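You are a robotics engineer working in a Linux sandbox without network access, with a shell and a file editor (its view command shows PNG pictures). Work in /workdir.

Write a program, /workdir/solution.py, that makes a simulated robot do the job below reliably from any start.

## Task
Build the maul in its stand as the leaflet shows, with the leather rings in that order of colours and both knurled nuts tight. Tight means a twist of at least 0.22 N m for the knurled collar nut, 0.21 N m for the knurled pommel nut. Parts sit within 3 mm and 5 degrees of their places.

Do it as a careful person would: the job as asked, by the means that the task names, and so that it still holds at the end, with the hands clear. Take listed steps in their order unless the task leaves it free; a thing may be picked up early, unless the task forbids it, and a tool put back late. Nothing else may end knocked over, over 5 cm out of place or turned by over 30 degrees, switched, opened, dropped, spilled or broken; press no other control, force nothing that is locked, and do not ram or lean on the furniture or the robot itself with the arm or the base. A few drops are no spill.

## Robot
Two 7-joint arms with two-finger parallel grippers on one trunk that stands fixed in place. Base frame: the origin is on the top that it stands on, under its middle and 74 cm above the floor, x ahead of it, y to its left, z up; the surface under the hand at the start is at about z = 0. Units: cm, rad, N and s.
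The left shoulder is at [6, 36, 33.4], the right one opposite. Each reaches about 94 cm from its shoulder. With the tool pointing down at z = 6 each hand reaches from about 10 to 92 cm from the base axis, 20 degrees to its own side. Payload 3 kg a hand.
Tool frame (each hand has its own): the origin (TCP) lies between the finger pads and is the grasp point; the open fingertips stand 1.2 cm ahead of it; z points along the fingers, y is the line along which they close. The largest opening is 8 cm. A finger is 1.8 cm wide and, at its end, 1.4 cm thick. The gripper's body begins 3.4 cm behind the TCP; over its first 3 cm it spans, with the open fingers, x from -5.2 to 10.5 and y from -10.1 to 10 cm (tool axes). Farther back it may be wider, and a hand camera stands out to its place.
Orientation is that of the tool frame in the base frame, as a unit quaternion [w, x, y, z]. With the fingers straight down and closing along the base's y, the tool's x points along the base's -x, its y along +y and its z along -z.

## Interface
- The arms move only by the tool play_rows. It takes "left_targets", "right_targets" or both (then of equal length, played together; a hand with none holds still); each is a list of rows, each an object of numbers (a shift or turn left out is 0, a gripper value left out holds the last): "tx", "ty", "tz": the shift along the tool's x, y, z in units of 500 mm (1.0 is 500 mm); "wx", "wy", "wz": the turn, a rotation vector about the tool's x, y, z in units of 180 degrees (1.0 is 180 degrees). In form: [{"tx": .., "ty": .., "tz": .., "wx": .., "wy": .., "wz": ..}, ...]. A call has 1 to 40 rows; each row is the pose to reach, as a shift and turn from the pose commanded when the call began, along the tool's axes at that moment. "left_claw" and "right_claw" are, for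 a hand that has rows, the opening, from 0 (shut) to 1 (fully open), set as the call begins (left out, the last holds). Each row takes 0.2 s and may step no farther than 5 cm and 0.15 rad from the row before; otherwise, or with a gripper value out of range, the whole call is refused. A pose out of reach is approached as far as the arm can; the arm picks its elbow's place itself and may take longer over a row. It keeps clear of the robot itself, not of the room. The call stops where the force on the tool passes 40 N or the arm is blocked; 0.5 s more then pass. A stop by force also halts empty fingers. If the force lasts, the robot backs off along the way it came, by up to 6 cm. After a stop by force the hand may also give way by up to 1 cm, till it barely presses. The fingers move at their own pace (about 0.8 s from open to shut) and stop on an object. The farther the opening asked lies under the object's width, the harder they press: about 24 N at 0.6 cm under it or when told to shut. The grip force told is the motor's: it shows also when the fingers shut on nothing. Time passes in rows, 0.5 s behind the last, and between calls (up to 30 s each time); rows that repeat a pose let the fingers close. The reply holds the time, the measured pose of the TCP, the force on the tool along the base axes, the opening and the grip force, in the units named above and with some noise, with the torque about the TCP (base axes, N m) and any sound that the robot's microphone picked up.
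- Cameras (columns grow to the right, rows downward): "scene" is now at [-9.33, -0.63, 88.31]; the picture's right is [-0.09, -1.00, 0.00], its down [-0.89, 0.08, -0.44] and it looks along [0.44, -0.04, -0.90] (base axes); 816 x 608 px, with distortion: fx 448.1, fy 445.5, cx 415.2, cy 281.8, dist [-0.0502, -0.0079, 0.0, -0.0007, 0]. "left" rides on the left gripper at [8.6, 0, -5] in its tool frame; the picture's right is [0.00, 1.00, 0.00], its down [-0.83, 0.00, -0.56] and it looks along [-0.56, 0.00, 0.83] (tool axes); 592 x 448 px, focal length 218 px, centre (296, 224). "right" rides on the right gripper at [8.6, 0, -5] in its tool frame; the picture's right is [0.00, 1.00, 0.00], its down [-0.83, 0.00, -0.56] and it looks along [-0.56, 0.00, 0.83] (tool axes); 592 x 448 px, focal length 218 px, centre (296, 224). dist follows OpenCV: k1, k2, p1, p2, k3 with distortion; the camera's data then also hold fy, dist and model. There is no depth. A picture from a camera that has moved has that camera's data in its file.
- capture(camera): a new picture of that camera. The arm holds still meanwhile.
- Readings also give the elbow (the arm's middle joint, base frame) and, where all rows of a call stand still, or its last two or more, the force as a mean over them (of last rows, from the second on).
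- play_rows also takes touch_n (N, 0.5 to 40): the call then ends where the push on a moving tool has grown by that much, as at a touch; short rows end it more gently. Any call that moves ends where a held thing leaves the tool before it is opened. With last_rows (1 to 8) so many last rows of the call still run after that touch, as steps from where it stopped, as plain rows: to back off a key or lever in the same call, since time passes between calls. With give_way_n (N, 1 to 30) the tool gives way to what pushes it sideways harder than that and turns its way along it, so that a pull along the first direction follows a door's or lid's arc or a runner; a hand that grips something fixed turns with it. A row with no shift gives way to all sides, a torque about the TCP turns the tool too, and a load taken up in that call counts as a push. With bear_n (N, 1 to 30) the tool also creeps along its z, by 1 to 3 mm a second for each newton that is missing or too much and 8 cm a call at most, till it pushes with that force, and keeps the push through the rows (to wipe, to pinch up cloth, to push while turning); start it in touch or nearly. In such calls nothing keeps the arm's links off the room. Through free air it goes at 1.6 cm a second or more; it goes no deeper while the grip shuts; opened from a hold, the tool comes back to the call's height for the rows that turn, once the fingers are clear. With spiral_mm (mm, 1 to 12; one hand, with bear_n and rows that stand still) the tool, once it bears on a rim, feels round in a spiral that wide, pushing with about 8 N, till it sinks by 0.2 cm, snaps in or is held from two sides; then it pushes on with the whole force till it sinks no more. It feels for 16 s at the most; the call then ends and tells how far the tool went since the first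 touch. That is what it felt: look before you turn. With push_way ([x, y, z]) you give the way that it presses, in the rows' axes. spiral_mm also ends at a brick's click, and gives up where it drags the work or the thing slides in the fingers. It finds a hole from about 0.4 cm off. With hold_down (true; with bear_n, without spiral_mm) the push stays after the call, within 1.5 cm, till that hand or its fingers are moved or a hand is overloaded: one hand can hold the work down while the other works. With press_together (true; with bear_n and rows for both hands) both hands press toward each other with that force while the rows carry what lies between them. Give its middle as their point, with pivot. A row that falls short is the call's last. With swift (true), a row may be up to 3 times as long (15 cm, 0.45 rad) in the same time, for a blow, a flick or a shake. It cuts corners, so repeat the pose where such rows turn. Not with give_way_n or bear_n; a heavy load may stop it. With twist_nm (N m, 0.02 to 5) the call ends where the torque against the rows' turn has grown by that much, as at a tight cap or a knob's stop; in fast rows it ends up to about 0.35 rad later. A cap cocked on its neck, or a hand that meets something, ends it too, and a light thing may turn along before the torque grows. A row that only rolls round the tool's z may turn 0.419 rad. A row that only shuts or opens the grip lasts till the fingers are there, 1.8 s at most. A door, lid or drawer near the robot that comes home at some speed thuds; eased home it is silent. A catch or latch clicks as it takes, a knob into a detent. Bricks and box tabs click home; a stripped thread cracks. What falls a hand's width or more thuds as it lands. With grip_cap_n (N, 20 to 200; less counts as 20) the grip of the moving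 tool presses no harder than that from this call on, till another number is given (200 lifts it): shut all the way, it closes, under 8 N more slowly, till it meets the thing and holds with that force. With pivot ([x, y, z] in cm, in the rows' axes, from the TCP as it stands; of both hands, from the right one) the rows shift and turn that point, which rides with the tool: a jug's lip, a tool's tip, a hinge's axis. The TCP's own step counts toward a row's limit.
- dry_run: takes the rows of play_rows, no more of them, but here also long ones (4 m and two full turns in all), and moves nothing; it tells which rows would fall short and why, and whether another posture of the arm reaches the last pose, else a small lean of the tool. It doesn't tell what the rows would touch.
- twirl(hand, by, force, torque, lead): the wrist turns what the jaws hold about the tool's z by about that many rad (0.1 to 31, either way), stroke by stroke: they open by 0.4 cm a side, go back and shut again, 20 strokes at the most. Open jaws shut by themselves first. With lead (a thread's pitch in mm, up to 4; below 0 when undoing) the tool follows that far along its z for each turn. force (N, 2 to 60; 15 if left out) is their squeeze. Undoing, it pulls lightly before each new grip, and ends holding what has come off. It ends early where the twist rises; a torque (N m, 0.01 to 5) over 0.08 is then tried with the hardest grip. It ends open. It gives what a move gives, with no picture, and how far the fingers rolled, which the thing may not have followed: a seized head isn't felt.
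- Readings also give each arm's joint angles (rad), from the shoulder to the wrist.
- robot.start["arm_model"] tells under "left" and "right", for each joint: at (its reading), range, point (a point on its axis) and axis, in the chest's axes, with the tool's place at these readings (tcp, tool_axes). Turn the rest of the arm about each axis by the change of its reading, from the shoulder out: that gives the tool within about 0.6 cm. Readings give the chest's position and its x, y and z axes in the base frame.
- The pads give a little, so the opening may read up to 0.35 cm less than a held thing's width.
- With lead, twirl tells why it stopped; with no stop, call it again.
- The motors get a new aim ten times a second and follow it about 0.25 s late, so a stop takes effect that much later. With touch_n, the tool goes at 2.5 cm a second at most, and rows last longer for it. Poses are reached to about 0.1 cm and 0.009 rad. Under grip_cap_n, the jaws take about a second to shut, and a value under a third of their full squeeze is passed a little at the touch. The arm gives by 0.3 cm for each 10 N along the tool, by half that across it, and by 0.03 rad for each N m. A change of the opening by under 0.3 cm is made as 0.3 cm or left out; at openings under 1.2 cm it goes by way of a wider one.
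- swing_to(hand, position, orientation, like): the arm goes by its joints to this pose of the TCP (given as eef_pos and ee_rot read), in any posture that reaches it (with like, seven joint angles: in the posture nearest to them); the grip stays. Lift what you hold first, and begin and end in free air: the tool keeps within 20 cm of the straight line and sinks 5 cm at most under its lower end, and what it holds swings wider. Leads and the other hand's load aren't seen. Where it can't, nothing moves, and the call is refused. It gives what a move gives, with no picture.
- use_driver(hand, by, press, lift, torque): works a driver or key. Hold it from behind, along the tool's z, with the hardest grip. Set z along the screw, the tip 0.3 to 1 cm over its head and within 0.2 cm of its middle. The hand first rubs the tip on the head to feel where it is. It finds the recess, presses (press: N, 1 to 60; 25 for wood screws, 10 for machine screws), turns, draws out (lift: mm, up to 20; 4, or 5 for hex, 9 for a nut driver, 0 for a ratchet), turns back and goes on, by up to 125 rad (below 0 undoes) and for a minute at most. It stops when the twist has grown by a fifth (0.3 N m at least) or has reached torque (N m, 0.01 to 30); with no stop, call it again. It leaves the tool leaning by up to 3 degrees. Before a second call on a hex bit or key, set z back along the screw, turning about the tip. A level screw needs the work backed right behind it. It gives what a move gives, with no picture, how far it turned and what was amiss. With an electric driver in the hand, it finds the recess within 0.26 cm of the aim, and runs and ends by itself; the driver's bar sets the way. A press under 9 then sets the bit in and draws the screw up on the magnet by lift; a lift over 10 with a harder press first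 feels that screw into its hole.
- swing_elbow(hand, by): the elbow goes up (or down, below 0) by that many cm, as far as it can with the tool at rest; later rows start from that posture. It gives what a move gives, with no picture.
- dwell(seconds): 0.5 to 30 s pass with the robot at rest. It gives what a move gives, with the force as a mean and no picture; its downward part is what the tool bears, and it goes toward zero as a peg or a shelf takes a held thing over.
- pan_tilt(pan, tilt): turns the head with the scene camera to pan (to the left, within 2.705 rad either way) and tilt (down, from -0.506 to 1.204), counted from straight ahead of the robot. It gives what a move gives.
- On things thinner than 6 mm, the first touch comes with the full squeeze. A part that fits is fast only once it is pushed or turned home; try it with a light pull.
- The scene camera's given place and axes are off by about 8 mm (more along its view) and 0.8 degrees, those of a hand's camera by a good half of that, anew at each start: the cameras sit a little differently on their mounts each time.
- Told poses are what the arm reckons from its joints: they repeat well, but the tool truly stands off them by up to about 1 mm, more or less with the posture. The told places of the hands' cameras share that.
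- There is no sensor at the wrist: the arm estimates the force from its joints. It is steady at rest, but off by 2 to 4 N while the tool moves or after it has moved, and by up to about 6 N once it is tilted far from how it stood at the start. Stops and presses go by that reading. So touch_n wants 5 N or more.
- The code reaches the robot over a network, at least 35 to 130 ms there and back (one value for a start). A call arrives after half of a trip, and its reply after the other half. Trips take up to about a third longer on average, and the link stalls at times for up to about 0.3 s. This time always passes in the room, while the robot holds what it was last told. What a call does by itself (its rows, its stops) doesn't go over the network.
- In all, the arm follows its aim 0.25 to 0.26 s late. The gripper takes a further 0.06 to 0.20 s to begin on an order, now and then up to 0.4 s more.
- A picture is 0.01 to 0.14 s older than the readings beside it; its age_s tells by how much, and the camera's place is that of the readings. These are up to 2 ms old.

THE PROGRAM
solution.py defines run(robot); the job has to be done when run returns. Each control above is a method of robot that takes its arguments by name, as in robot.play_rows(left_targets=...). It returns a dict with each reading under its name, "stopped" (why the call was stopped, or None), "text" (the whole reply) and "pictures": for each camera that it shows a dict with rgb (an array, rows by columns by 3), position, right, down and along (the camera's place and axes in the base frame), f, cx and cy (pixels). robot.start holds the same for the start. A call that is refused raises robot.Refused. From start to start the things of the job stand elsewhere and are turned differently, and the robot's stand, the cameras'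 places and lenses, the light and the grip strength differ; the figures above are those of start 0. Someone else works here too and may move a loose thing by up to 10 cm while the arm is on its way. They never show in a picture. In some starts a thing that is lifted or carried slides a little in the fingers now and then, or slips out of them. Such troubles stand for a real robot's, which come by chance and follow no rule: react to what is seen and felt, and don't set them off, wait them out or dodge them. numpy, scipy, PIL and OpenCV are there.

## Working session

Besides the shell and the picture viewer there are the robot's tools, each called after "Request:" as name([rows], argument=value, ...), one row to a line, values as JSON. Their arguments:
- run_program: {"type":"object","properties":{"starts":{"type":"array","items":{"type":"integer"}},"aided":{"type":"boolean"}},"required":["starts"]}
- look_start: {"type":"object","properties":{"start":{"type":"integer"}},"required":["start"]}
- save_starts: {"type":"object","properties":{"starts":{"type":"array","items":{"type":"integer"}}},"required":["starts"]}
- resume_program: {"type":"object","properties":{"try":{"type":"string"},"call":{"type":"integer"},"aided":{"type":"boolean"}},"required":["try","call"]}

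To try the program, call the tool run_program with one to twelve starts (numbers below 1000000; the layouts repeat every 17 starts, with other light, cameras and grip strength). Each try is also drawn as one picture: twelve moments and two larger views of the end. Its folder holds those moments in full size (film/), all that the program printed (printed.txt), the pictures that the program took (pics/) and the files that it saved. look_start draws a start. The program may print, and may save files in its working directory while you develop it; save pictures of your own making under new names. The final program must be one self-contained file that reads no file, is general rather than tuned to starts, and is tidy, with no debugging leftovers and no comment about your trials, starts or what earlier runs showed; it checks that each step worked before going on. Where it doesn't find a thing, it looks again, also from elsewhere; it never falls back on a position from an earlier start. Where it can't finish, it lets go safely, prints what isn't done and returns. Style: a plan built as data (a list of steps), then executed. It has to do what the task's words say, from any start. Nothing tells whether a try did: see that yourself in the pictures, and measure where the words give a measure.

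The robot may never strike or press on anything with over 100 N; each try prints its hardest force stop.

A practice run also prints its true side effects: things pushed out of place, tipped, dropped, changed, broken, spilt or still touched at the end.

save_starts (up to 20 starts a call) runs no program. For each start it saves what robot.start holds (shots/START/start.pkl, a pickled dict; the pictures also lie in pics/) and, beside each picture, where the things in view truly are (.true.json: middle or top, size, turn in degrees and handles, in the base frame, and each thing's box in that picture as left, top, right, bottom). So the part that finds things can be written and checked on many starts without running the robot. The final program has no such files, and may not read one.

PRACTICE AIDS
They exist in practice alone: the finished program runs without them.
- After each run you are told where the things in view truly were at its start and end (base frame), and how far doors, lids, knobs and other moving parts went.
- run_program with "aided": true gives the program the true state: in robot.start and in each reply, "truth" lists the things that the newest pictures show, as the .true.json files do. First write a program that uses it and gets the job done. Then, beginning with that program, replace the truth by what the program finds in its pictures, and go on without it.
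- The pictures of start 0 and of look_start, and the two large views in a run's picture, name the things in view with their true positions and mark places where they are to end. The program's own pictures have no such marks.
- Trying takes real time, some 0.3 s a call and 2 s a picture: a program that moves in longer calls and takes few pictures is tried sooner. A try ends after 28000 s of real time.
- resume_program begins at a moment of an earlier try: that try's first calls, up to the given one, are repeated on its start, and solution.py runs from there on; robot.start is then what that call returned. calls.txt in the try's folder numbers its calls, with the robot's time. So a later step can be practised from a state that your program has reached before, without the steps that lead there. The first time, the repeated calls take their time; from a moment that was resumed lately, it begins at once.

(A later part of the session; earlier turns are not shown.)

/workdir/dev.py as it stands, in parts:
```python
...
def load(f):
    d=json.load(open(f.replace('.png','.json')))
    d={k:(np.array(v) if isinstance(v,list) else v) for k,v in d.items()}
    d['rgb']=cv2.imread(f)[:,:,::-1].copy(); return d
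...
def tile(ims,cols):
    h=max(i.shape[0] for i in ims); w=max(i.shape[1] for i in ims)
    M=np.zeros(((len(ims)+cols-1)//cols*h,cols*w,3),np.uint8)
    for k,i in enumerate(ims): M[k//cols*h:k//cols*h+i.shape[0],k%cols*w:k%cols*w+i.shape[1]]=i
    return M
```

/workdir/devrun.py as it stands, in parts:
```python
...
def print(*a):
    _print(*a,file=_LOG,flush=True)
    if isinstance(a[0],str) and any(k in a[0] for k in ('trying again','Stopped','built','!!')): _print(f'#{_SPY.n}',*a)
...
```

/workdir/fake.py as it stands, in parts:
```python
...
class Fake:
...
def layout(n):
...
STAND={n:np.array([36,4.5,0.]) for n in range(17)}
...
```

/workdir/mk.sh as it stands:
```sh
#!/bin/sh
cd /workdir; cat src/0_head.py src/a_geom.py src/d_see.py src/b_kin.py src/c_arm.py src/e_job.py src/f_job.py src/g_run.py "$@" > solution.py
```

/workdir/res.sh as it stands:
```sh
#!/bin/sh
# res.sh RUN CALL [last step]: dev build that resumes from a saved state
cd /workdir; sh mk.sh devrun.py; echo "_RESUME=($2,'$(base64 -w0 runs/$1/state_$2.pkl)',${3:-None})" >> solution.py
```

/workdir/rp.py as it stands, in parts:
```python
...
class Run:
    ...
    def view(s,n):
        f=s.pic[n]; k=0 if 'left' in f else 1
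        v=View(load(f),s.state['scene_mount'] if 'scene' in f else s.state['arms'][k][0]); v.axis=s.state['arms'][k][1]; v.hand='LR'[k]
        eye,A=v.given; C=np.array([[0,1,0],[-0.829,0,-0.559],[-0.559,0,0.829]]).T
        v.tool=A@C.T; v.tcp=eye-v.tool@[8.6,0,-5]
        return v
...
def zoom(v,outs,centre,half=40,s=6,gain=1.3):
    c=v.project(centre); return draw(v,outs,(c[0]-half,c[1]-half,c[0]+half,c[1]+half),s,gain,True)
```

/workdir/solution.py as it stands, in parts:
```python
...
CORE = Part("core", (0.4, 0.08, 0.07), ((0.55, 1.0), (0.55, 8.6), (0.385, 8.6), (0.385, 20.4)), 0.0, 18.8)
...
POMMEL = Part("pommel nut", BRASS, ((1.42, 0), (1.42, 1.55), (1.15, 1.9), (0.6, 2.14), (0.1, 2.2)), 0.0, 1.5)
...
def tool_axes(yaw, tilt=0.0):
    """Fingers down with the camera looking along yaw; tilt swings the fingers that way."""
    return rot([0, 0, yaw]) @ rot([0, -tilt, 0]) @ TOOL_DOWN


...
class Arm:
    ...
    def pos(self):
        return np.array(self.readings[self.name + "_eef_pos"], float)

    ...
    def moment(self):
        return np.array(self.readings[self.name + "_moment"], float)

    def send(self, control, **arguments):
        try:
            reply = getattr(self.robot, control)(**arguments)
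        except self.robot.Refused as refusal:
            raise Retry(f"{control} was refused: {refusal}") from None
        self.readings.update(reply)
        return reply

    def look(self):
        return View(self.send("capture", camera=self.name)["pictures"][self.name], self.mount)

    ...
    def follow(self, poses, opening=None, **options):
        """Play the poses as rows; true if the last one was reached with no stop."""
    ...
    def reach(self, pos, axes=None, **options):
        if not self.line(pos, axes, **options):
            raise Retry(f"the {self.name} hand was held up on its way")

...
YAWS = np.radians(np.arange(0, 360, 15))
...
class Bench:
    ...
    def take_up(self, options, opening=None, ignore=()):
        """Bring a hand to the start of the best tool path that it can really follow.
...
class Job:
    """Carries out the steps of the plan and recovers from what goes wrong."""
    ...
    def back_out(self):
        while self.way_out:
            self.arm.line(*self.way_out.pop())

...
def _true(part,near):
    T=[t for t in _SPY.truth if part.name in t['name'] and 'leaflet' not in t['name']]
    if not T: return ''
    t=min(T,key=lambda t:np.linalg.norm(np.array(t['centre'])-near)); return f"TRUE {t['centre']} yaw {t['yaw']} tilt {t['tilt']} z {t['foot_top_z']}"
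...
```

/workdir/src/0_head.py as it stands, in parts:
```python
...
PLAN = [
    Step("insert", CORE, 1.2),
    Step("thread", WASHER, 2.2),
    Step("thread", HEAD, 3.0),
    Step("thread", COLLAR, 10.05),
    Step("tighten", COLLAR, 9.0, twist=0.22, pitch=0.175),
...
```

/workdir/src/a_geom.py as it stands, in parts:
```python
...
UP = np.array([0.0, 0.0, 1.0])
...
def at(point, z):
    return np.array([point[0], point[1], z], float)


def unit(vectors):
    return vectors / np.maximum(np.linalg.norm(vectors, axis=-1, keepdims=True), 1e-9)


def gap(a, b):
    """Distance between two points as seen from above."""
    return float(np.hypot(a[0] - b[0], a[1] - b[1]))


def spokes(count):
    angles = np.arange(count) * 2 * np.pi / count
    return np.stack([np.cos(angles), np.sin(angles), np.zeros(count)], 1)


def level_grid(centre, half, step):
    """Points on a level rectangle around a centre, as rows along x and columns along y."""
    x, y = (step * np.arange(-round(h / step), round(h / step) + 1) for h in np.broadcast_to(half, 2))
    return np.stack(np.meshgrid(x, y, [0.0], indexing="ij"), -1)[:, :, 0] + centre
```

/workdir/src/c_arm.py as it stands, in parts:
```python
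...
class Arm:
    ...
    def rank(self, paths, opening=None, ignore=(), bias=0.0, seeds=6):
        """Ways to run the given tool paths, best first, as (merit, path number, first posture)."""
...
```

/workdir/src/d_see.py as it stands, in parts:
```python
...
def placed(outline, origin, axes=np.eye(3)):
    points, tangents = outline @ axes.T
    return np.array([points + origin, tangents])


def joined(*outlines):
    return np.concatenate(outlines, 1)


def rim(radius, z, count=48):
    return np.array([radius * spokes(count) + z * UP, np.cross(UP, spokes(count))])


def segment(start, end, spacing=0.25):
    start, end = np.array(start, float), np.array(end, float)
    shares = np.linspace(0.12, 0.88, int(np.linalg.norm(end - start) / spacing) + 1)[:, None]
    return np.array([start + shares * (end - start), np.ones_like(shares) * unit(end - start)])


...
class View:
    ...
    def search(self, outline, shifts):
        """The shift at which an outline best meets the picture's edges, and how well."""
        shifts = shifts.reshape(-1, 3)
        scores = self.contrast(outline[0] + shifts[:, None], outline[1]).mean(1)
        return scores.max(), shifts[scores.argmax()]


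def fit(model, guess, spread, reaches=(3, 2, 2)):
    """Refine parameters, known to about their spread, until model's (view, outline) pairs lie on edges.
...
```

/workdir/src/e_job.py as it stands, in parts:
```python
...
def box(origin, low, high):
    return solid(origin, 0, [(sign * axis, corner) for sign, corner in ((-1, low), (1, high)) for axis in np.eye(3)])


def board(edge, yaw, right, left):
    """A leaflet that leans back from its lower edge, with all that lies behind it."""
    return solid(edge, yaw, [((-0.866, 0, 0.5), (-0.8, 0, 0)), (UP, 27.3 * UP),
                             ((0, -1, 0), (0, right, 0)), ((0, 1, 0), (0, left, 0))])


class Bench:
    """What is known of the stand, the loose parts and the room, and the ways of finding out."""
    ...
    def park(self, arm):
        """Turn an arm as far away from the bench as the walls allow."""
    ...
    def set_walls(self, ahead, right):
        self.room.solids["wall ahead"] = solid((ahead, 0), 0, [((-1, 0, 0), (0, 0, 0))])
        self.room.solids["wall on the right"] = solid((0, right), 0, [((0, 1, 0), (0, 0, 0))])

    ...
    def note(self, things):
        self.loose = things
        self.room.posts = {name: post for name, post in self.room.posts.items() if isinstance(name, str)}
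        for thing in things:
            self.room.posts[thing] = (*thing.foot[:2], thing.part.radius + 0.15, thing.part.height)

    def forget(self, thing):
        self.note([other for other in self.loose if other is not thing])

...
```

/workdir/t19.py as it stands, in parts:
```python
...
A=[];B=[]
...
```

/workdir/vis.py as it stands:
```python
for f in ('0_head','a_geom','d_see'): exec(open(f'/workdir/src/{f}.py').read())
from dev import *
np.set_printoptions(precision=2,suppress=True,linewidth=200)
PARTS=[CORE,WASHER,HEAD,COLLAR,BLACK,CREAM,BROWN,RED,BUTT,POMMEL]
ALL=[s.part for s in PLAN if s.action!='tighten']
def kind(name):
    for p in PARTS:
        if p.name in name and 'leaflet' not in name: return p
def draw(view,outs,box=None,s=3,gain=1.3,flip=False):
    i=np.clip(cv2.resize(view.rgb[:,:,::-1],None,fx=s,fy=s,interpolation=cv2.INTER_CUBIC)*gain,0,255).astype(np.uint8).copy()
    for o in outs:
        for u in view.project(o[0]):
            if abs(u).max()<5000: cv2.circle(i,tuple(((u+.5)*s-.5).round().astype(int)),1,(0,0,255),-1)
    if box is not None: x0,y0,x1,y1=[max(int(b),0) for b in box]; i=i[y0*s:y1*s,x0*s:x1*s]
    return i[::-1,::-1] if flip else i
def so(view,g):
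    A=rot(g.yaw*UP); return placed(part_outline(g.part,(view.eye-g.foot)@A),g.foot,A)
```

```bash
cd /workdir && grep -n -E "pommel" runs/041_start1/log.txt | cut -c1-200 | head -60; python3 -c "
import json
for t in json.load(open('shots/17/pics/000_scene.true.json'))['things']: print(t)
" | cut -c1-260 | grep -E "pommel|butt|collar|core|stand"
```

```text
226:#683 sharpen pommel nut [34.74 16.3   0.  ] -0.0 0.73 TRUE [34.8, 16.3, 1.1] yaw -174.0 tilt 0 z [0.0, 2.2]
227:#686 sharpen pommel nut [34.61 16.44  0.  ] -0.0 0.62 TRUE [34.8, 16.3, 1.1] yaw -174.0 tilt 0 z [0.0, 2.2]
228:#691 find_held pommel nut foot [34.47 16.47  0.  ] intool [-0.09  0.07  1.52] lean [ 3.1 -0.1] yaw 0.0 TRUE [34.8, 16.2, 1.1] yaw -174.0 tilt 0 z [0.0, 2.2]
229:#696 find_held pommel nut foot [35.91  4.55 23.87] intool [-0.12  0.02  1.53] lean [ 4.1 -0.1] yaw -29.6 TRUE [36.0, 4.2, 25.0] yaw 157.0 tilt 0 z [23.9, 26.1]
232:#700 find_held pommel nut foot [35.85  4.59 23.9 ] intool [-0.18  0.03  1.54] lean [ 6.1 -0.1] yaw -30.0 TRUE [36.0, 4.1, 25.0] yaw 156.0 tilt 1 z [23.9, 26.1]
235:#704 find_held pommel nut foot [35.86  4.58 23.85] intool [-0.17  0.01  1.51] lean [ 5.9 -0.1] yaw -30.0 TRUE [36.0, 4.1, 25.0] yaw 155.0 tilt 1 z [23.8, 26.1]
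238:#708 find_held pommel nut foot [35.87  4.7  23.85] intool [-0.22  0.01  1.53] lean [ 7.8 -0.1] yaw -29.9 TRUE [36.0, 4.2, 25.0] yaw 155.0 tilt 2 z [23.8, 26.2]
239:the pommel nut has slid in the fingers; trying again
240:#710 find_held pommel nut foot [35.87  4.68 23.86] intool [-0.21  0.02  1.52] lean [ 7.4 -0.1] yaw -29.9 TRUE [36.0, 4.2, 25.0] yaw 155.0 tilt 2 z [23.8, 26.2]
243:#720 sits_at pommel nut 21.05 False TRUE [38.8, -11.8, 1.1] yaw 124.0 tilt 0 z [0.0, 2.2]
245:#722 sits_at pommel nut 21.05 False TRUE [38.8, -11.8, 1.1] yaw 124.0 tilt 0 z [0.0, 2.2]
246:#727 sharpen pommel nut [ 38.77 -11.69   0.  ] 0.0 0.66 TRUE [38.8, -11.8, 1.1] yaw 124.0 tilt 0 z [0.0, 2.2]
247:#730 sharpen pommel nut [ 38.72 -11.6    0.  ] 0.0 0.6 TRUE [38.8, -11.8, 1.1] yaw 124.0 tilt 0 z [0.0, 2.2]
248:#735 find_held pommel nut foot [ 38.6  -11.43   0.  ] intool [-0.15  0.01  1.49] lean [1.6 0.2] yaw 0.0 TRUE [38.7, -11.8, 1.1] yaw 124.0 tilt 0 z [0.0, 2.2]
249:#740 find_held pommel nut foot [35.83  4.72 23.94] intool [-0.22  0.06  1.43] lean [4.2 0.2] yaw 0.0 TRUE [36.0, 4.3, 25.0] yaw 124.0 tilt 0 z [23.9, 26.1]
252:#744 find_held pommel nut foot [35.83  4.73 23.94] intool [-0.26  0.05  1.49] lean [5.7 0.2] yaw 0.1 TRUE [36.0, 4.3, 25.0] yaw 123.0 tilt 1 z [23.9, 26.2]
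255:#748 find_held pommel nut foot [35.77  4.69 23.98] intool [-0.29  0.05  1.44] lean [6.8 0.2] yaw 0.1 TRUE [35.9, 4.2, 25.1] yaw 123.0 tilt 3 z [23.9, 26.3]
256:the pommel nut has slid in the fingers; trying again
257:#750 find_held pommel nut foot [35.76  4.7  23.96] intool [-0.29  0.06  1.46] lean [7.1 0.2] yaw 0.1 TRUE [35.9, 4.2, 25.1] yaw 123.0 tilt 3 z [23.9, 26.3]
260:#760 sits_at pommel nut 21.05 False TRUE [38.8, -11.7, 1.1] yaw 91.0 tilt 0 z [0.0, 2.2]
262:#762 sits_at pommel nut 21.05 False TRUE [38.8, -11.7, 1.1] yaw 91.0 tilt 0 z [0.0, 2.2]
263:#767 sharpen pommel nut [ 38.81 -11.68   0.  ] 0.0 0.65 TRUE [38.8, -11.7, 1.1] yaw 91.0 tilt 0 z [0.0, 2.2]
264:#770 sharpen pommel nut [ 38.82 -11.59   0.  ] -0.0 0.6 TRUE [38.8, -11.7, 1.1] yaw 91.0 tilt 0 z [0.0, 2.2]
265:#775 find_held pommel nut foot [ 38.72 -11.41  -0.  ] intool [-0.14  0.04  1.45] lean [ 2.3 -0. ] yaw 0.0 TRUE [38.8, -11.7, 1.1] yaw 91.0 tilt 0 z [0.0, 2.2]
266:#780 find_held pommel nut foot [35.86  4.68 23.92] intool [-0.21  0.03  1.42] lean [ 5. -0.] yaw 0.2 TRUE [36.0, 4.3, 25.0] yaw 92.0 tilt 0 z [23.9, 26.1]
269:#784 find_held pommel nut foot [35.88  4.62 23.95] intool [-0.21  0.    1.45] lean [ 5.1 -0. ] yaw 0.2 TRUE [36.0, 4.2, 25.0] yaw 92.0 tilt 0 z [23.9, 26.2]
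272:#788 find_held pommel nut foot [35.9   4.67 23.96] intool [-0.23  0.01  1.43] lean [ 5.9 -0. ] yaw -0.2 TRUE [36.0, 4.3, 25.0] yaw 91.0 tilt 1 z [23.9, 26.2]
275:#792 find_held pommel nut foot [35.82  4.68 23.93] intool [-0.26  0.03  1.45] lean [ 6.9 -0. ] yaw -0.2 TRUE [36.0, 4.2, 25.0] yaw 91.0 tilt 1 z [23.9, 26.2]
278:#796 find_held pommel nut foot [35.81  4.68 23.92] intool [-0.28  0.03  1.47] lean [ 7.7 -0. ] yaw -0.2 TRUE [36.0, 4.2, 25.1] yaw 91.0 tilt 2 z [23.9, 26.2]
279:the pommel nut has slid in the fingers; trying again
280:#798 find_held pommel nut foot [35.81  4.67 23.91] intool [-0.27  0.04  1.48] lean [ 7.3 -0. ] yaw -0.2 TRUE [36.0, 4.2, 25.1] yaw 91.0 tilt 2 z [23.9, 26.2]
283:#808 sits_at pommel nut 21.05 False TRUE [38.8, -11.8, 1.1] yaw 60.0 tilt 0 z [0.0, 2.2]
285:#810 sits_at pommel nut 21.05 False TRUE [38.8, -11.8, 1.1] yaw 60.0 tilt 0 z [0.0, 2.2]
286:#815 sharpen pommel nut [ 38.78 -11.72   0.  ] 0.0 0.65 TRUE [38.8, -11.8, 1.1] yaw 60.0 tilt 0 z [0.0, 2.2]
287:#818 sharpen pommel nut [ 38.75 -11.61   0.  ] 0.0 0.61 TRUE [38.8, -11.8, 1.1] yaw 60.0 tilt 0 z [0.0, 2.2]
288:#823 find_held pommel nut foot [ 38.7  -11.45  -0.  ] intool [-0.11  0.03  1.52] lean [1.9 0.1] yaw 0.0 TRUE [38.8, -11.8, 1.1] yaw 60.0 tilt 0 z [0.0, 2.2]
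289:#828 find_held pommel nut foot [35.94  4.59 23.84] intool [-0.21  0.03  1.52] lean [5.7 0.1] yaw 0.2 TRUE [36.1, 4.2, 25.0] yaw 61.0 tilt 0 z [23.9, 26.1]
292:#832 find_held pommel nut foot [35.78  4.59 23.87] intool [-0.2   0.06  1.5 ] lean [5.6 0.1] yaw 0.2 TRUE [35.9, 4.2, 25.0] yaw 61.0 tilt 0 z [23.9, 26.1]
295:#836 find_held pommel nut foot [35.84  4.7  23.93] intool [-0.21 -0.01  1.51] lean [5.9 0.1] yaw 0.2 TRUE [35.9, 4.3, 25.0] yaw 61.0 tilt 0 z [23.9, 26.1]
298:#840 find_held pommel nut foot [35.82  4.68 23.9 ] intool [-0.21  0.01  1.47] lean [5.7 0.1] yaw 0.2 TRUE [35.9, 4.3, 25.0] yaw 61.0 tilt 0 z [23.9, 26.1]
301:#844 find_held pommel nut foot [35.9   4.59 23.88] intool [-0.21  0.03  1.51] lean [5.6 0.1] yaw 0.2 TRUE [36.0, 4.2, 25.0] yaw 61.0 tilt 0 z [23.9, 26.1]
305:#849 sits_at pommel nut 21.05 True TRUE [36.0, 4.5, 22.2] yaw 61.0 tilt 0 z [21.1, 23.3]
312:#864 find_gap pommel nut 0.74217124105969 TRUE [36.0, 4.5, 22.2] yaw 61.0 tilt 0 z [21.1, 23.3]
328:#927 find_gap pommel nut 0.03103547724484662 TRUE [36.0, 4.5, 21.5] yaw -40.0 tilt 0 z [20.4, 22.6]
338:#966 find_gap pommel nut -0.03803703501643899 TRUE [36.0, 4.5, 21.4] yaw 38.0 tilt 0 z [20.3, 22.5]
339:The pommel nut is wrung with the hardest grip, but a twist of 0.21 N m was not felt.
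{'name': 'maul core', 'centre': [30.3, 16.9, 10.2], 'size': [3.4, 3.9, 20.4], 'yaw': 70.0, 'tilt': 0, 'foot_top_z': [0.0, 20.4], 'box': [274, 269, 311, 328]}
{'name': 'butt plate', 'centre': [17.6, 13.6, 0.4], 'size': [3.4, 3.4, 0.8], 'yaw': 105.0, 'tilt': 0, 'foot_top_z': [0.0, 0.8], 'box': [310, 368, 329, 386]}
{'name': 'knurled collar nut', 'centre': [35.1, -7.6, 0.8], 'size': [3.8, 3.8, 1.6], 'yaw': 37.0, 'tilt': 0, 'foot_top_z': [0.0, 1.6], 'box': [410, 275, 429, 293]}
{'name': 'knurled pommel nut', 'centre': [43.4, 10.4, 1.1], 'size': [2.8, 2.8, 2.2], 'yaw': 75.0, 'tilt': 0, 'foot_top_z': [0.0, 2.2], 'box': [324, 251, 338, 266]}
```

```bash
cd /workdir && cat > t23.py <<'E'
from rp import *
r=Run('041_start1')
ims=[]
for n,c in ((686,[34.7,16.4,1.1]),(691,[34.6,16.4,1.1]),(696,[35.95,4.5,25]),(740,[35.9,4.6,25]),(849,[35.9,4.6,22.2]),(864,[35.9,4.6,22.2])):
    v=r.view(n); ims.append(zoom(v,[],np.array(c),half=45,s=6,gain=1.8))
cv2.imwrite('v/a.png',tile(ims,3))
E
python3 t23.py
```

```text
(no output)
```

View /workdir/v/a.png

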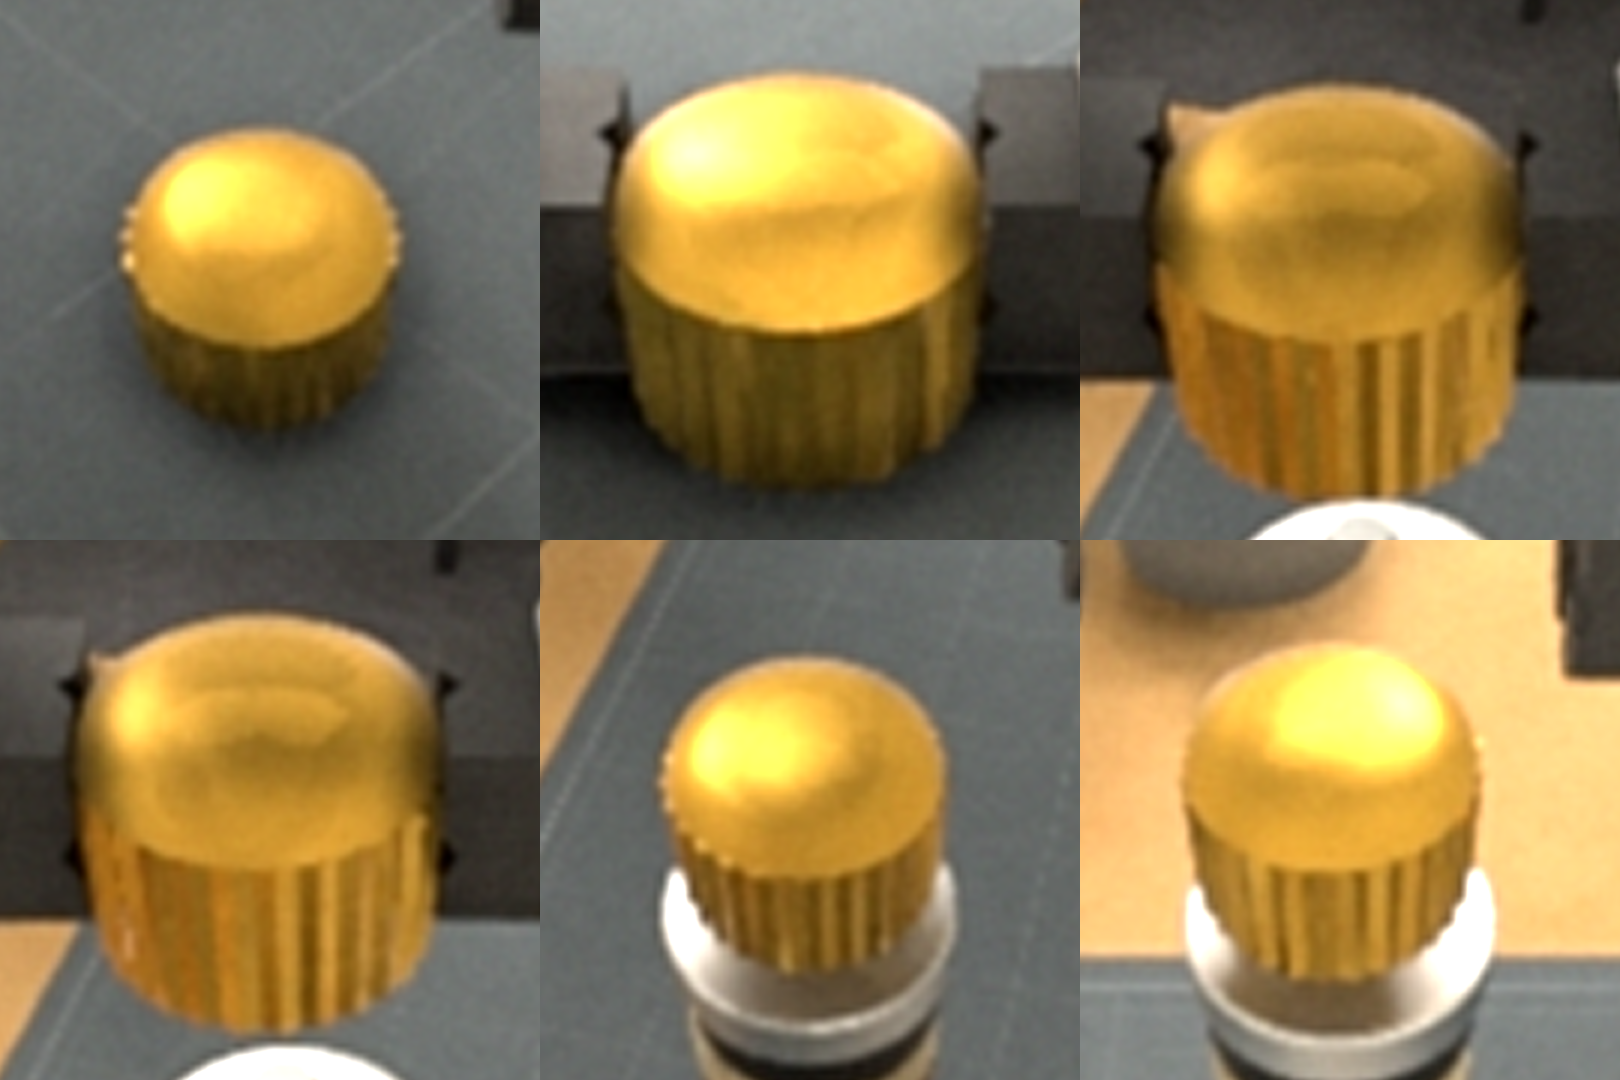

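```bash
cd /workdir && cat > t24.py <<'E'
from rp import *
r=Run('041_start1')
def pom(eye,R,h,Rd,top):
    tw=unit(at(eye,0)); side=np.cross(UP,tw); ah=spokes(48)@tw
    S=np.array([Rd,Rd,top-h]); e=(eye-h*UP)/S; d=np.linalg.norm(e); u=e/d; a=unit(np.cross(UP,u)); b=np.cross(u,a)
    t=np.linspace(0.35,np.pi-0.35,24)[:,None]
    P=(u/d+np.sqrt(1-1/d**2)*(np.cos(t)*a+np.sin(t)*b))*S+h*UP; T=unit((-np.sin(t)*a+np.cos(t)*b)*S)
    k=R/np.hypot(*eye[:2]); 
    return joined(np.array([P,T]),rim(R,0)[:,ah>0.3],rim(Rd,h)[:,ah>0.3],*(segment(R*(k*tw+s*np.sqrt(1-k*k)*side),R*(k*tw+s*np.sqrt(1-k*k)*side)+1.5*UP,0.2) for s in(-1,1)))
ims=[]
for n,c in ((686,[34.7,16.4,0]),(730,[38.75,-11.6,0]),(691,[34.6,16.4,0]),(696,[35.95,4.5,23.87]),(740,[35.9,4.6,23.9]),(780,[35.9,4.6,23.9]),(849,[35.9,4.6,21.1]),(864,[35.9,4.6,21.1])):
    v=r.view(n); c=np.array(c); eye=v.eye-c
    m=lambda x:[(v,placed(pom(eye,x[3],x[4],x[5],x[6]),x[:3]))]
    g=np.array([*c,1.42,1.5,1.4,2.2]); _,sh=v.search(m(g)[0][1],level_grid(0,0.4,0.04)); g[:3]+=sh
    f,q=fit(m,g,np.array([.5,.5,.5,.1,.2,.001,.1]))
    print(n,f,q,'intool',(f[:3]-v.tcp)@v.tool)
    ims.append(zoom(v,[m(f)[0][1]],c+UP,half=42,s=5,gain=1.8))
cv2.imwrite('v/a.png',tile(ims,4))
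E
python3 t24.py
```

```text
686 [34.85 16.21  0.22  1.35  1.65  1.4   2.26] 0.9358974358974359 intool [ 0.2  -0.08  5.85]
730 [ 38.78 -11.81   0.23   1.38   1.59   1.4    2.12] 0.875 intool [0.45 0.18 5.83]
691 [34.85 16.13  0.35  1.4   1.55  1.4   2.14] 0.925 intool [0.44 0.02 1.26]
696 [36.09  4.   24.25  1.38  1.57  1.4   2.13] 0.8375 intool [0.49 0.02 1.22]
740 [35.99  4.21 24.26  1.38  1.57  1.4   2.16] 0.8375 intool [0.37 0.02 1.22]
780 [36.03  4.14 24.25  1.37  1.59  1.4   2.16] 0.875 intool [0.39 0.01 1.2 ]
849 [36.01  4.44 21.36  1.38  1.58  1.4   2.27] 0.95 intool [0.18 0.04 5.21]
864 [35.96  4.49 21.32  1.42  1.55  1.4   2.23] 0.8333333333333334 intool [ 0.04 -0.07  4.11]
```

View /workdir/v/a.png

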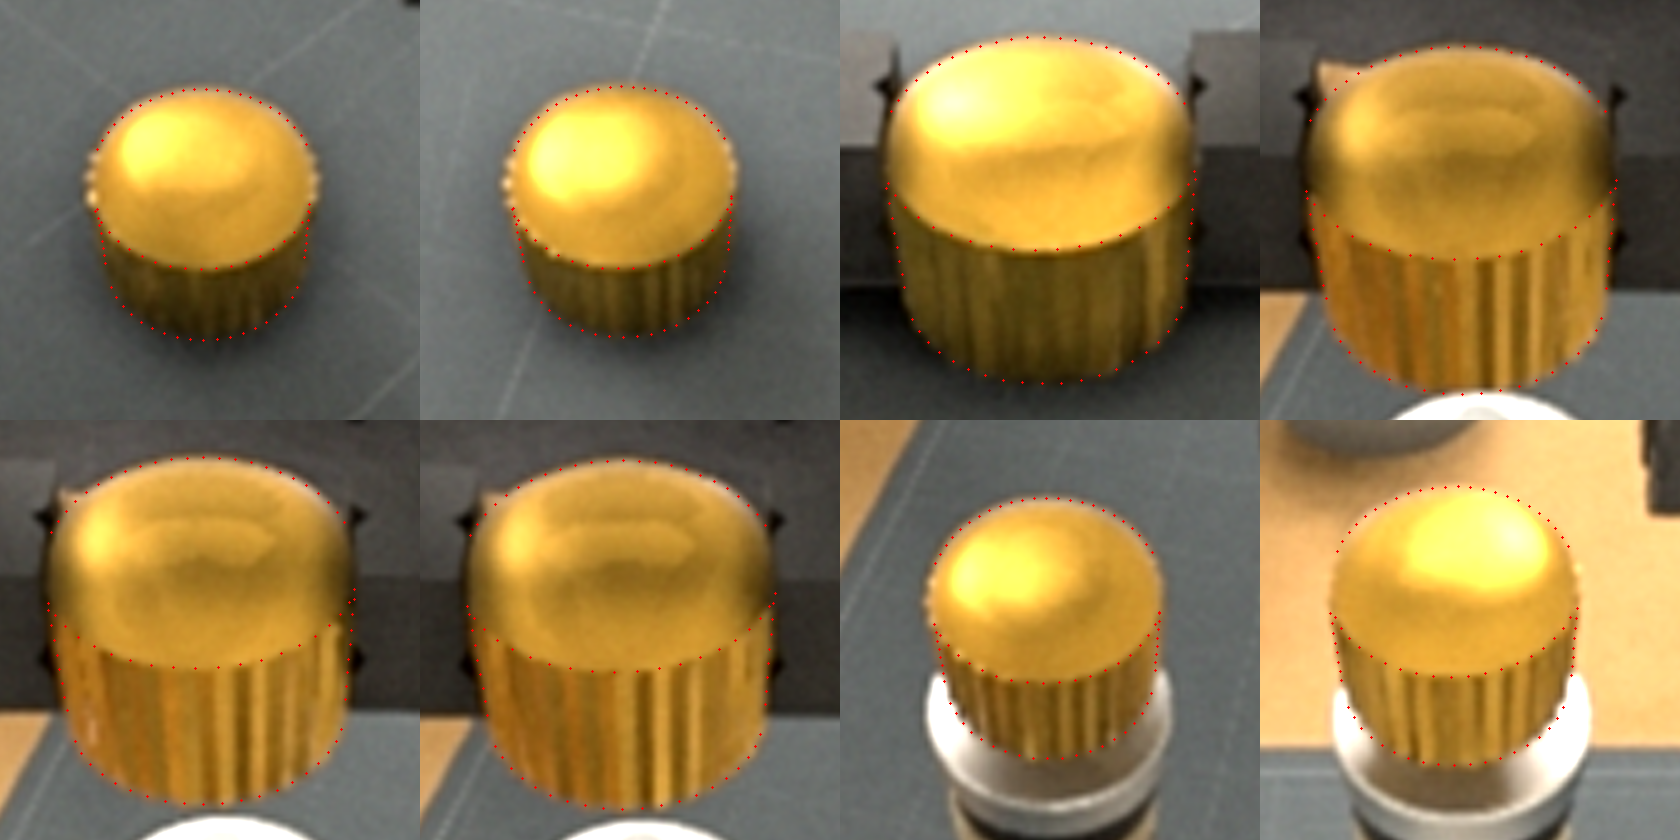

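```bash
cd /workdir
cat > x1.py <<'E'

def _exp(job,step):
    part=POMMEL; opening=4.1; span=2.4
    def pose(arm,yaw,turn=0.,z=21.9): return at(arm.axis,z),tool_axes(yaw-turn)
    options=[(arm,[[pose(arm,yaw,0,26)]+[pose(arm,yaw,t) for t in np.linspace(-1,span,9)] for yaw in YAWS],0) for arm in job.bench.hands]
    ch=job.bench.take_up(options,opening,['rod','stack']); arm,yaw=ch[0],YAWS[ch[1]]; job.arm=arm
    def T():
        arm.look(); return _true(POMMEL,at(arm.axis,21))+' core '+_true(CORE,at(arm.axis,11))[-40:]
    arm.grip(opening); arm.reach(*pose(arm,yaw,0,22.55))
    for k in range(5):
        r=arm.send('twirl',hand=arm.name,by=31,force=60,torque=0.25,lead=1.25); arm.aim=arm.pos,arm.axes
        print('TWIRL',k,arm.pos,r['stopped'],T())
        if arm.pos[2]<21.85: arm.reach(at(arm.pos,21.9))
    arm.grip(opening); arm.reach(*pose(arm,yaw))
    for pre in (0.3,0):
      for grip in (1,0):
        for th in (0.05,0.1,0.15,0.18,0.21,0.24,0.27,0.30,0.34):
            if (grip and th<0.15) or (not grip and th>0.18): continue
            if pre: arm.reach(*pose(arm,yaw,-pre))
            arm.reach(*pose(arm,yaw)); m0=arm.moment[2]
            if grip: arm.grip(0)
            m1=arm.moment[2]; g=arm.readings[arm.name+'_grip_force']
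            ok=arm.follow([pose(arm,yaw,t) for t in np.linspace(0,0.8,9)[1:]],twist_nm=th); m2=arm.moment[2]
            arm.grip(opening); m3=arm.moment[2]
            print('LAD pre',pre,'grip',grip,g,'th',th,'fired',not ok,np.array([m0,m1,m2,m3]),T() if grip else '')
    job.way_out=[pose(arm,yaw,0,27)]; job.back_out()
Job.tighten=_exp
E
sh res.sh 041_start1 849; cat x1.py >> solution.py; ls runs/041_start1/state_*; python3 - <<'E'
import pickle,glob,json,numpy as np
fs=[];names={}
for f in glob.glob('/workdir/shots/*/start.pkl'):
    s=pickle.load(open(f,'rb'))
    for c in('left','right'): p=s['pictures'][c]; fs.append((p['f'],p['cx'],p['cy'],'dist' in p))
print(np.min(fs,0),np.max(fs,0))
for f in glob.glob('/workdir/shots/*/pics/000_scene.true.json'):
    c={}
    for t in json.load(open(f))['things']: c[t['name']]=c.get(t['name'],0)+1
    for k in c: names[k]=max(names.get(k,0),c[k])
print(names)
E
```

```text
runs/041_start1/state_203.pkl
runs/041_start1/state_230.pkl
runs/041_start1/state_286.pkl
runs/041_start1/state_308.pkl
runs/041_start1/state_38.pkl
runs/041_start1/state_413.pkl
runs/041_start1/state_441.pkl
runs/041_start1/state_469.pkl
runs/041_start1/state_492.pkl
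runs/041_start1/state_520.pkl
runs/041_start1/state_561.pkl
runs/041_start1/state_582.pkl
runs/041_start1/state_605.pkl
runs/041_start1/state_633.pkl
runs/041_start1/state_656.pkl
runs/041_start1/state_678.pkl
runs/041_start1/state_849.pkl
runs/041_start1/state_969.pkl
[217.6 296.  224.    0. ] [217.6 296.  224.    0. ]
{'maul core': 1, 'wide brass washer': 1, 'nylon head': 1, 'black leather ring': 2, 'cream leather ring': 2, 'brown leather ring': 4, 'red leather ring': 1, 'butt plate': 1, 'knurled collar nut': 1, 'knurled pommel nut': 1, 'maul leaflet': 1, 'letter m type': 1, 'blank spacer': 1}
```

Request:
resume_program(try="041_start1", call=849, aided=true)

```text
start 1: the program ran to its end; ended at 1556 s after 129 calls; force stops 0; side effects: none; picture: runs/042_start1/film.png
truly, at the start (base frame, cm): maul core middle [59.9, 31.3, 10.2], turned -16.0 degrees; wide brass washer middle [42.9, 25.7, 0.4], turned 9.0 degrees; nylon head middle [14.1, 20.8, 3.0], turned 160.0 degrees; black leather ring middle [26.9, 2.3, 0.5], turned 98.0 degrees; cream leather ring middle [27.4, 31.3, 0.5], turned -12.0 degrees; brown leather ring middle [31.0, -24.6, 0.5], turned 38.0 degrees; brown leather ring middle [26.9, -13.1, 0.5], turned 7.0 degrees; red leather ring middle [9.8, -21.8, 0.5], turned 72.0 degrees; brown leather ring middle [44.0, 0.7, 0.5], turned -72.0 degrees; brown leather ring middle [36.7, -7.0, 0.5], turned 100.0 degrees; cream leather ring middle [16.4, 7.3, 0.5], turned 80.0 degrees; black leather ring middle [41.2, -23.3, 0.5], turned 101.0 degrees; butt plate middle [28.1, 15.9, 0.4], turned 44.0 degrees; knurled collar nut middle [29.4, 24.6, 0.8], turned 118.0 degrees; knurled pommel nut middle [34.8, 16.3, 1.1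], turned -174.0 degrees; maul leaflet middle [61.0, -0.6, 13.3], turned -92.0 degrees
truly, at the end (base frame, cm): maul core middle [36.0, 4.5, 11.4], turned -91.0 degrees; wide brass washer middle [36.0, 4.4, 2.6], turned 66.0 degrees; nylon head middle [36.0, 4.4, 6.0], turned -5.0 degrees; black leather ring middle [36.0, 4.5, 19.1], turned 118.0 degrees; cream leather ring middle [36.0, 4.5, 18.1], turned -91.0 degrees; brown leather ring middle [36.0, 4.5, 16.1], turned 68.0 degrees; brown leather ring middle [36.0, 4.5, 14.1], turned -9.0 degrees; red leather ring middle [36.0, 4.5, 15.1], turned 14.0 degrees; brown leather ring middle [36.0, 4.5, 13.1], turned 6.0 degrees; brown leather ring middle [36.0, 4.5, 17.1], turned 131.0 degrees; cream leather ring middle [36.0, 4.5, 12.1], turned 80.0 degrees; black leather ring middle [36.0, 4.5, 11.1], turned -7.0 degrees; butt plate middle [36.0, 4.5, 20.0], turned 3.0 degrees; knurled collar nut middle [36.0, 4.5, 9.8], turned 106.0 degrees; knurled pommel nut middle [36.0, 4.5, 21.4], turned 42.0 degrees
#974 The maul is built.
cpu 1 calls 978
```

```bash
cd /workdir && cut -c1-260 runs/042_start1/log.txt | grep -v "play_" | head -70
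```

```text
#854 1254.7 twirl r [35.97, 4.47, 22.06] F [1.5, -2.2, 2.2] w 4.19 fingers rolled: 18.326 strokes: 7
TWIRL 0 [35.97  4.47 22.06] None TRUE [36.0, 4.5, 21.8] yaw 90.0 tilt 0 z [20.7, 22.9] core .5, 11.4] yaw -92.0 tilt 0 z [1.2, 21.6]
#856 1320.9 twirl r [36.07, 4.45, 21.65] F [0.6, 0.1, 1.2] w 4.19 fingers rolled: 15.533 strokes: 6
TWIRL 1 [36.07  4.45 21.65] None TRUE [36.0, 4.5, 21.5] yaw -81.0 tilt 0 z [20.4, 22.6] core .5, 11.4] yaw -92.0 tilt 0 z [1.2, 21.6]
#859 1359.1 twirl r [36.03, 4.55, 21.79] F [-0.3, -1.2, -1.0] w 4.16 fingers rolled: 3.648 strokes: 4 stopped: the twist at the wrist rose to the torque asked for
TWIRL 2 [36.03  4.55 21.79] the twist at the wrist rose to the torque asked for TRUE [36.0, 4.5, 21.5] yaw 54.0 tilt 0 z [20.4, 22.6] core .5, 11.4] yaw -88.0 tilt 0 z [1.2, 21.6]
#862 1373.7 twirl r [36.02, 4.52, 21.87] F [0.3, -0.8, 0.6] w 4.36 fingers rolled: 0.192 strokes: 2 stopped: the twist at the wrist rose to the torque asked for
TWIRL 3 [36.02  4.52 21.87] the twist at the wrist rose to the torque asked for TRUE [36.0, 4.5, 21.5] yaw 51.0 tilt 0 z [20.4, 22.6] core .5, 11.4] yaw -90.0 tilt 0 z [1.2, 21.6]
#864 1388.2 twirl r [36.04, 4.52, 21.8] F [-0.2, -0.3, 0.0] w 4.26 fingers rolled: 0.471 strokes: 2 stopped: the twist at the wrist rose to the torque asked for
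TWIRL 4 [36.04  4.52 21.8 ] the twist at the wrist rose to the torque asked for TRUE [36.0, 4.5, 21.5] yaw 51.0 tilt 0 z [20.4, 22.6] core .5, 11.4] yaw -90.0 tilt 0 z [1.2, 21.6]
LAD pre 0.3 grip 1 23.3 th 0.15 fired True [ 0.06  0.06 -0.14 -0.14] TRUE [36.0, 4.5, 21.5] yaw 50.0 tilt 0 z [20.4, 22.6] core .5, 11.4] yaw -91.0 tilt 0 z [1.2, 21.6]
LAD pre 0.3 grip 1 22.8 th 0.18 fired True [0.02 0.02 0.07 0.03] TRUE [36.0, 4.5, 21.5] yaw 51.0 tilt 0 z [20.4, 22.6] core .5, 11.4] yaw -90.0 tilt 0 z [1.2, 21.6]
LAD pre 0.3 grip 1 23.0 th 0.21 fired True [ 0.05  0.03 -0.03 -0.02] TRUE [36.0, 4.5, 21.5] yaw 49.0 tilt 0 z [20.4, 22.6] core .5, 11.4] yaw -91.0 tilt 0 z [1.2, 21.6]
LAD pre 0.3 grip 1 23.1 th 0.24 fired True [-0.03 -0.04 -0.05 -0.01] TRUE [36.0, 4.5, 21.5] yaw 51.0 tilt 0 z [20.4, 22.6] core .5, 11.4] yaw -90.0 tilt 0 z [1.2, 21.6]
LAD pre 0.3 grip 1 23.1 th 0.27 fired True [-0.03 -0.03  0.01  0.04] TRUE [36.0, 4.5, 21.5] yaw 51.0 tilt 0 z [20.4, 22.6] core .5, 11.4] yaw -89.0 tilt 0 z [1.2, 21.6]
LAD pre 0.3 grip 1 23.2 th 0.3 fired False [0.07 0.08 0.05 0.02] TRUE [36.0, 4.5, 21.5] yaw 42.0 tilt 0 z [20.3, 22.6] core .5, 11.4] yaw -92.0 tilt 0 z [1.2, 21.6]
LAD pre 0.3 grip 1 23.0 th 0.34 fired True [-0.04 -0.01  0.01 -0.01] TRUE [36.0, 4.5, 21.4] yaw 44.0 tilt 0 z [20.3, 22.6] core .5, 11.4] yaw -90.0 tilt 0 z [1.2, 21.6]
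LAD pre 0.3 grip 0 0.0 th 0.05 fired True [-0.05 -0.05 -0.05 -0.05] 
LAD pre 0.3 grip 0 0.0 th 0.1 fired False [ 0.01  0.01 -0.06 -0.06] 
LAD pre 0.3 grip 0 0.1 th 0.15 fired False [0.07 0.07 0.06 0.07] 
LAD pre 0.3 grip 0 0.0 th 0.18 fired False [-0.01 -0.01  0.05  0.04] 
LAD pre 0 grip 1 22.8 th 0.15 fired True [ 0.05  0.06 -0.12 -0.11] TRUE [36.0, 4.5, 21.4] yaw 46.0 tilt 0 z [20.3, 22.5] core .5, 11.4] yaw -88.0 tilt 0 z [1.2, 21.6]
LAD pre 0 grip 1 23.1 th 0.18 fired True [-0.15 -0.17 -0.08 -0.07] TRUE [36.0, 4.5, 21.4] yaw 45.0 tilt 0 z [20.3, 22.5] core .5, 11.4] yaw -89.0 tilt 0 z [1.2, 21.6]
LAD pre 0 grip 1 23.6 th 0.21 fired True [-0.12 -0.13 -0.04 -0.04] TRUE [36.0, 4.5, 21.4] yaw 45.0 tilt 0 z [20.3, 22.6] core .5, 11.4] yaw -89.0 tilt 0 z [1.2, 21.6]
LAD pre 0 grip 1 22.8 th 0.24 fired True [-0.01 -0.01 -0.04 -0.05] TRUE [36.0, 4.5, 21.4] yaw 43.0 tilt 0 z [20.3, 22.5] core .5, 11.4] yaw -90.0 tilt 0 z [1.2, 21.6]
LAD pre 0 grip 1 23.3 th 0.27 fired True [-0.07 -0.07  0.05  0.03] TRUE [36.0, 4.5, 21.4] yaw 44.0 tilt 0 z [20.3, 22.5] core .5, 11.4] yaw -90.0 tilt 0 z [1.2, 21.6]
LAD pre 0 grip 1 22.9 th 0.3 fired True [-0.07 -0.06 -0.08 -0.08] TRUE [36.0, 4.5, 21.4] yaw 44.0 tilt 0 z [20.3, 22.5] core .5, 11.4] yaw -89.0 tilt 0 z [1.2, 21.6]
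LAD pre 0 grip 1 22.9 th 0.34 fired True [-0.02 -0.02  0.01  0.04] TRUE [36.0, 4.5, 21.4] yaw 42.0 tilt 0 z [20.3, 22.5] core .5, 11.4] yaw -91.0 tilt 0 z [1.2, 21.6]
LAD pre 0 grip 0 0.0 th 0.05 fired True [-0.02 -0.02 -0.03 -0.02] 
LAD pre 0 grip 0 0.1 th 0.1 fired False [0.1  0.1  0.03 0.02] 
LAD pre 0 grip 0 0.1 th 0.15 fired False [0.   0.   0.06 0.06] 
LAD pre 0 grip 0 0.0 th 0.18 fired False [0.04 0.04 0.05 0.05] 
#974 STATE done 17
The maul is built.
```

```bash
cd /workdir
cat > t25.py <<'E'
exec(open('/workdir/fake.py').read())
def setup(n):
    b=Bench(Fake(n if n else 17) if False else Fake([k for k in (n+17,n+34,510+n,493+n) if __import__('os').path.exists(f'/workdir/shots/{k}/start.pkl')][0]))
    things,L=layout(n); b.stand=STAND[n]; b.leaflet=L
    b.set_walls(b.stand[0]+36.5,b.stand[1]-109)
    b.room.solids["stand"]=box(b.stand,(-3.4,-5.8,0),(3.4,5.8,2)); b.room.solids["next leaflet"]=board(b.stand+[14.5,0,0],0,-200,-52)
    b.room.solids["leaflet"]=board(L.edge,L.yaw,-22,22)
    for a in b.arms: a.axis=b.stand; a.reach(at(a.pos,36))
    b.room.solids["u"]=box((0,0),(-10,-200,0),(200,200,22))
    for a in b.arms: b.park(a)
    del b.room.solids['u']; b.note(things); return b
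def level(b,thing):
    part=thing.part; opening=2*part.radius+1.4+(part is CORE)
    for k,(tilts,standoff) in enumerate((([0],13.5),([0,0.26,-0.26],8),([0.47,-0.52,-0.78],8))):
        grasps=[(at(thing.foot,max(part.grip,1.2*np.cos(t)+0.9*abs(np.sin(t))+0.13)),tool_axes(y,t)) for t in tilts for y in YAWS]
        paths=[[(p-back*A[:,2],A) for back in (standoff,7.5,4.5,2,0)] for p,A in grasps]
        ok=''.join(a.name[0] for a in b.arms if a.rank(paths,opening,[thing],0,3))
        if ok: return k,ok
    return 9,''
def stack(b,top):
    b.room.posts['rod']=(*b.stand[:2],0.7,21.6)
    if top>2.5: b.room.posts['head']=(*b.stand[:2],2.7,min(top,9))
    if top>9: b.room.posts['stack']=(*b.stand[:2],1.95,top)
if __name__=='__main__':
  for n in map(int,sys.argv[1:]):
    b=setup(n); out=[]; cnt=len(b.loose)
    for st in PLAN:
        if st.action=='tighten': continue
        c=[t for t in b.loose if t.part is st.part]
        if not c: out.append('?'+st.part.name[:5]); continue
        t=min(c,key=lambda t:gap(t.foot,b.stand)); k,ok=level(b,t); d=gap(t.foot,b.stand)
        if k or d<10: out.append(f'{st.part.name[:5]} d{d:.1f} {t.foot[:2]} L{k}{ok}')
        b.forget(t); stack(b,st.seat+st.part.height if st.part is not CORE else 0)
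    print(n,cnt,*out,sep=' | ',flush=True)
E
export OMP_NUM_THREADS=1 OPENBLAS_NUM_THREADS=1; (timeout 550 python3 t25.py 0 1 2 3 4 5 6 7 8 > v/o1.txt 2>&1 & timeout 550 python3 t25.py 9 10 11 12 13 14 15 16 > v/o2.txt 2>&1; wait); cat v/o1.txt v/o2.txt
```

```text
0 | 15 | brown d36.9 [ 19.4 -28.4] L1l | pomme d9.5 [43.4 10.4] L0l
1 | 15 | black d9.4 [26.9  2.3] L0lr | brown d8.9 [44.   0.7] L0r | red l d37.1 [  9.8 -21.8] L1l
2 | 15 | core d30.7 [26.7 39.9] L2lr | cream d8.9 [22.4  7.1] L0lr | brown d9.2 [39.5 13.1] L1l | butt  d32.8 [34.1 42.2] L1lr
3 | 15 | brass d8.4 [43.1  8.9] L0l | black d6.6 [42.3  2.7] L2lr | cream d7.9 [28.1  5.1] L0lr
4 | 15 | black d7.8 [42.9  0.8] L0r | brown d8.1 [37.  -3.5] L1r
5 | 15 | pomme d7.2 [43.   6.3] L2lr
6 | 15 | cream d9.0 [27.7  1. ] L0lr | brown d10.4 [46.4  3.8] L1lr
7 | 15 | brass d7.8 [43.7  3. ] L0r | red l d9.6 [26.5  5.8] L0lr
8 | 15 | black d9.5 [43.5  3.7] L0r | cream d9.2 [27.  11.3] L0lr | brown d7.7 [30.2  4.5] L0lr
9 | 16 | nylon d34.1 [22.4 38.4] L2r | cream d9.5 [17.2  0.8] L0lr
10 | 15 | nylon d30.7 [13.8 25.7] L2r | cream d8.4 [34.2 12.7] L0l | brown d9.5 [45.2  2.1] L0r | black d26.9 [11.7 -7.1] L1lr | pomme d9.7 [27.1  8.4] L0lr
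11 | 15 | colla d9.3 [44.3 13.6] L1l | brown d9.4 [36.7 18.9] L0lr | cream d25.7 [17.7 27.6] L1r
12 | 15 | brass d9.1 [27.3 11.7] L0lr | colla d9.0 [28.3 19.1] L0r | brown d8.8 [44.8 13.7] L0r | pomme d30.9 [22.4 42.2] L2lr
13 | 15 | nylon d33.3 [30.8 37.4] L1r | butt  d9.0 [27.1  5.6] L0lr
14 | 16 | core d28.8 [23.8 37.4] L2lr | red l d22.9 [9.3 2.2] L9 | black d34.6 [ 50.6 -19. ] L1lr | pomme d9.1 [37.7  3.3] L0r
15 | 15 | cream d8.7 [28.1 13.2] L0lr | brown d9.3 [45.3  9.1] L0l | pomme d31.5 [23.9 38.6] L2lr
16 | 16 | core d13.8 [25.  52.8] L2l | nylon d31.8 [10.7 63.7] L1l | brown d8.5 [41.7 50.8] L9 | brown d10.1 [27.2 39.6] L1r | red l d17.6 [18.8 48.1] L2l
```

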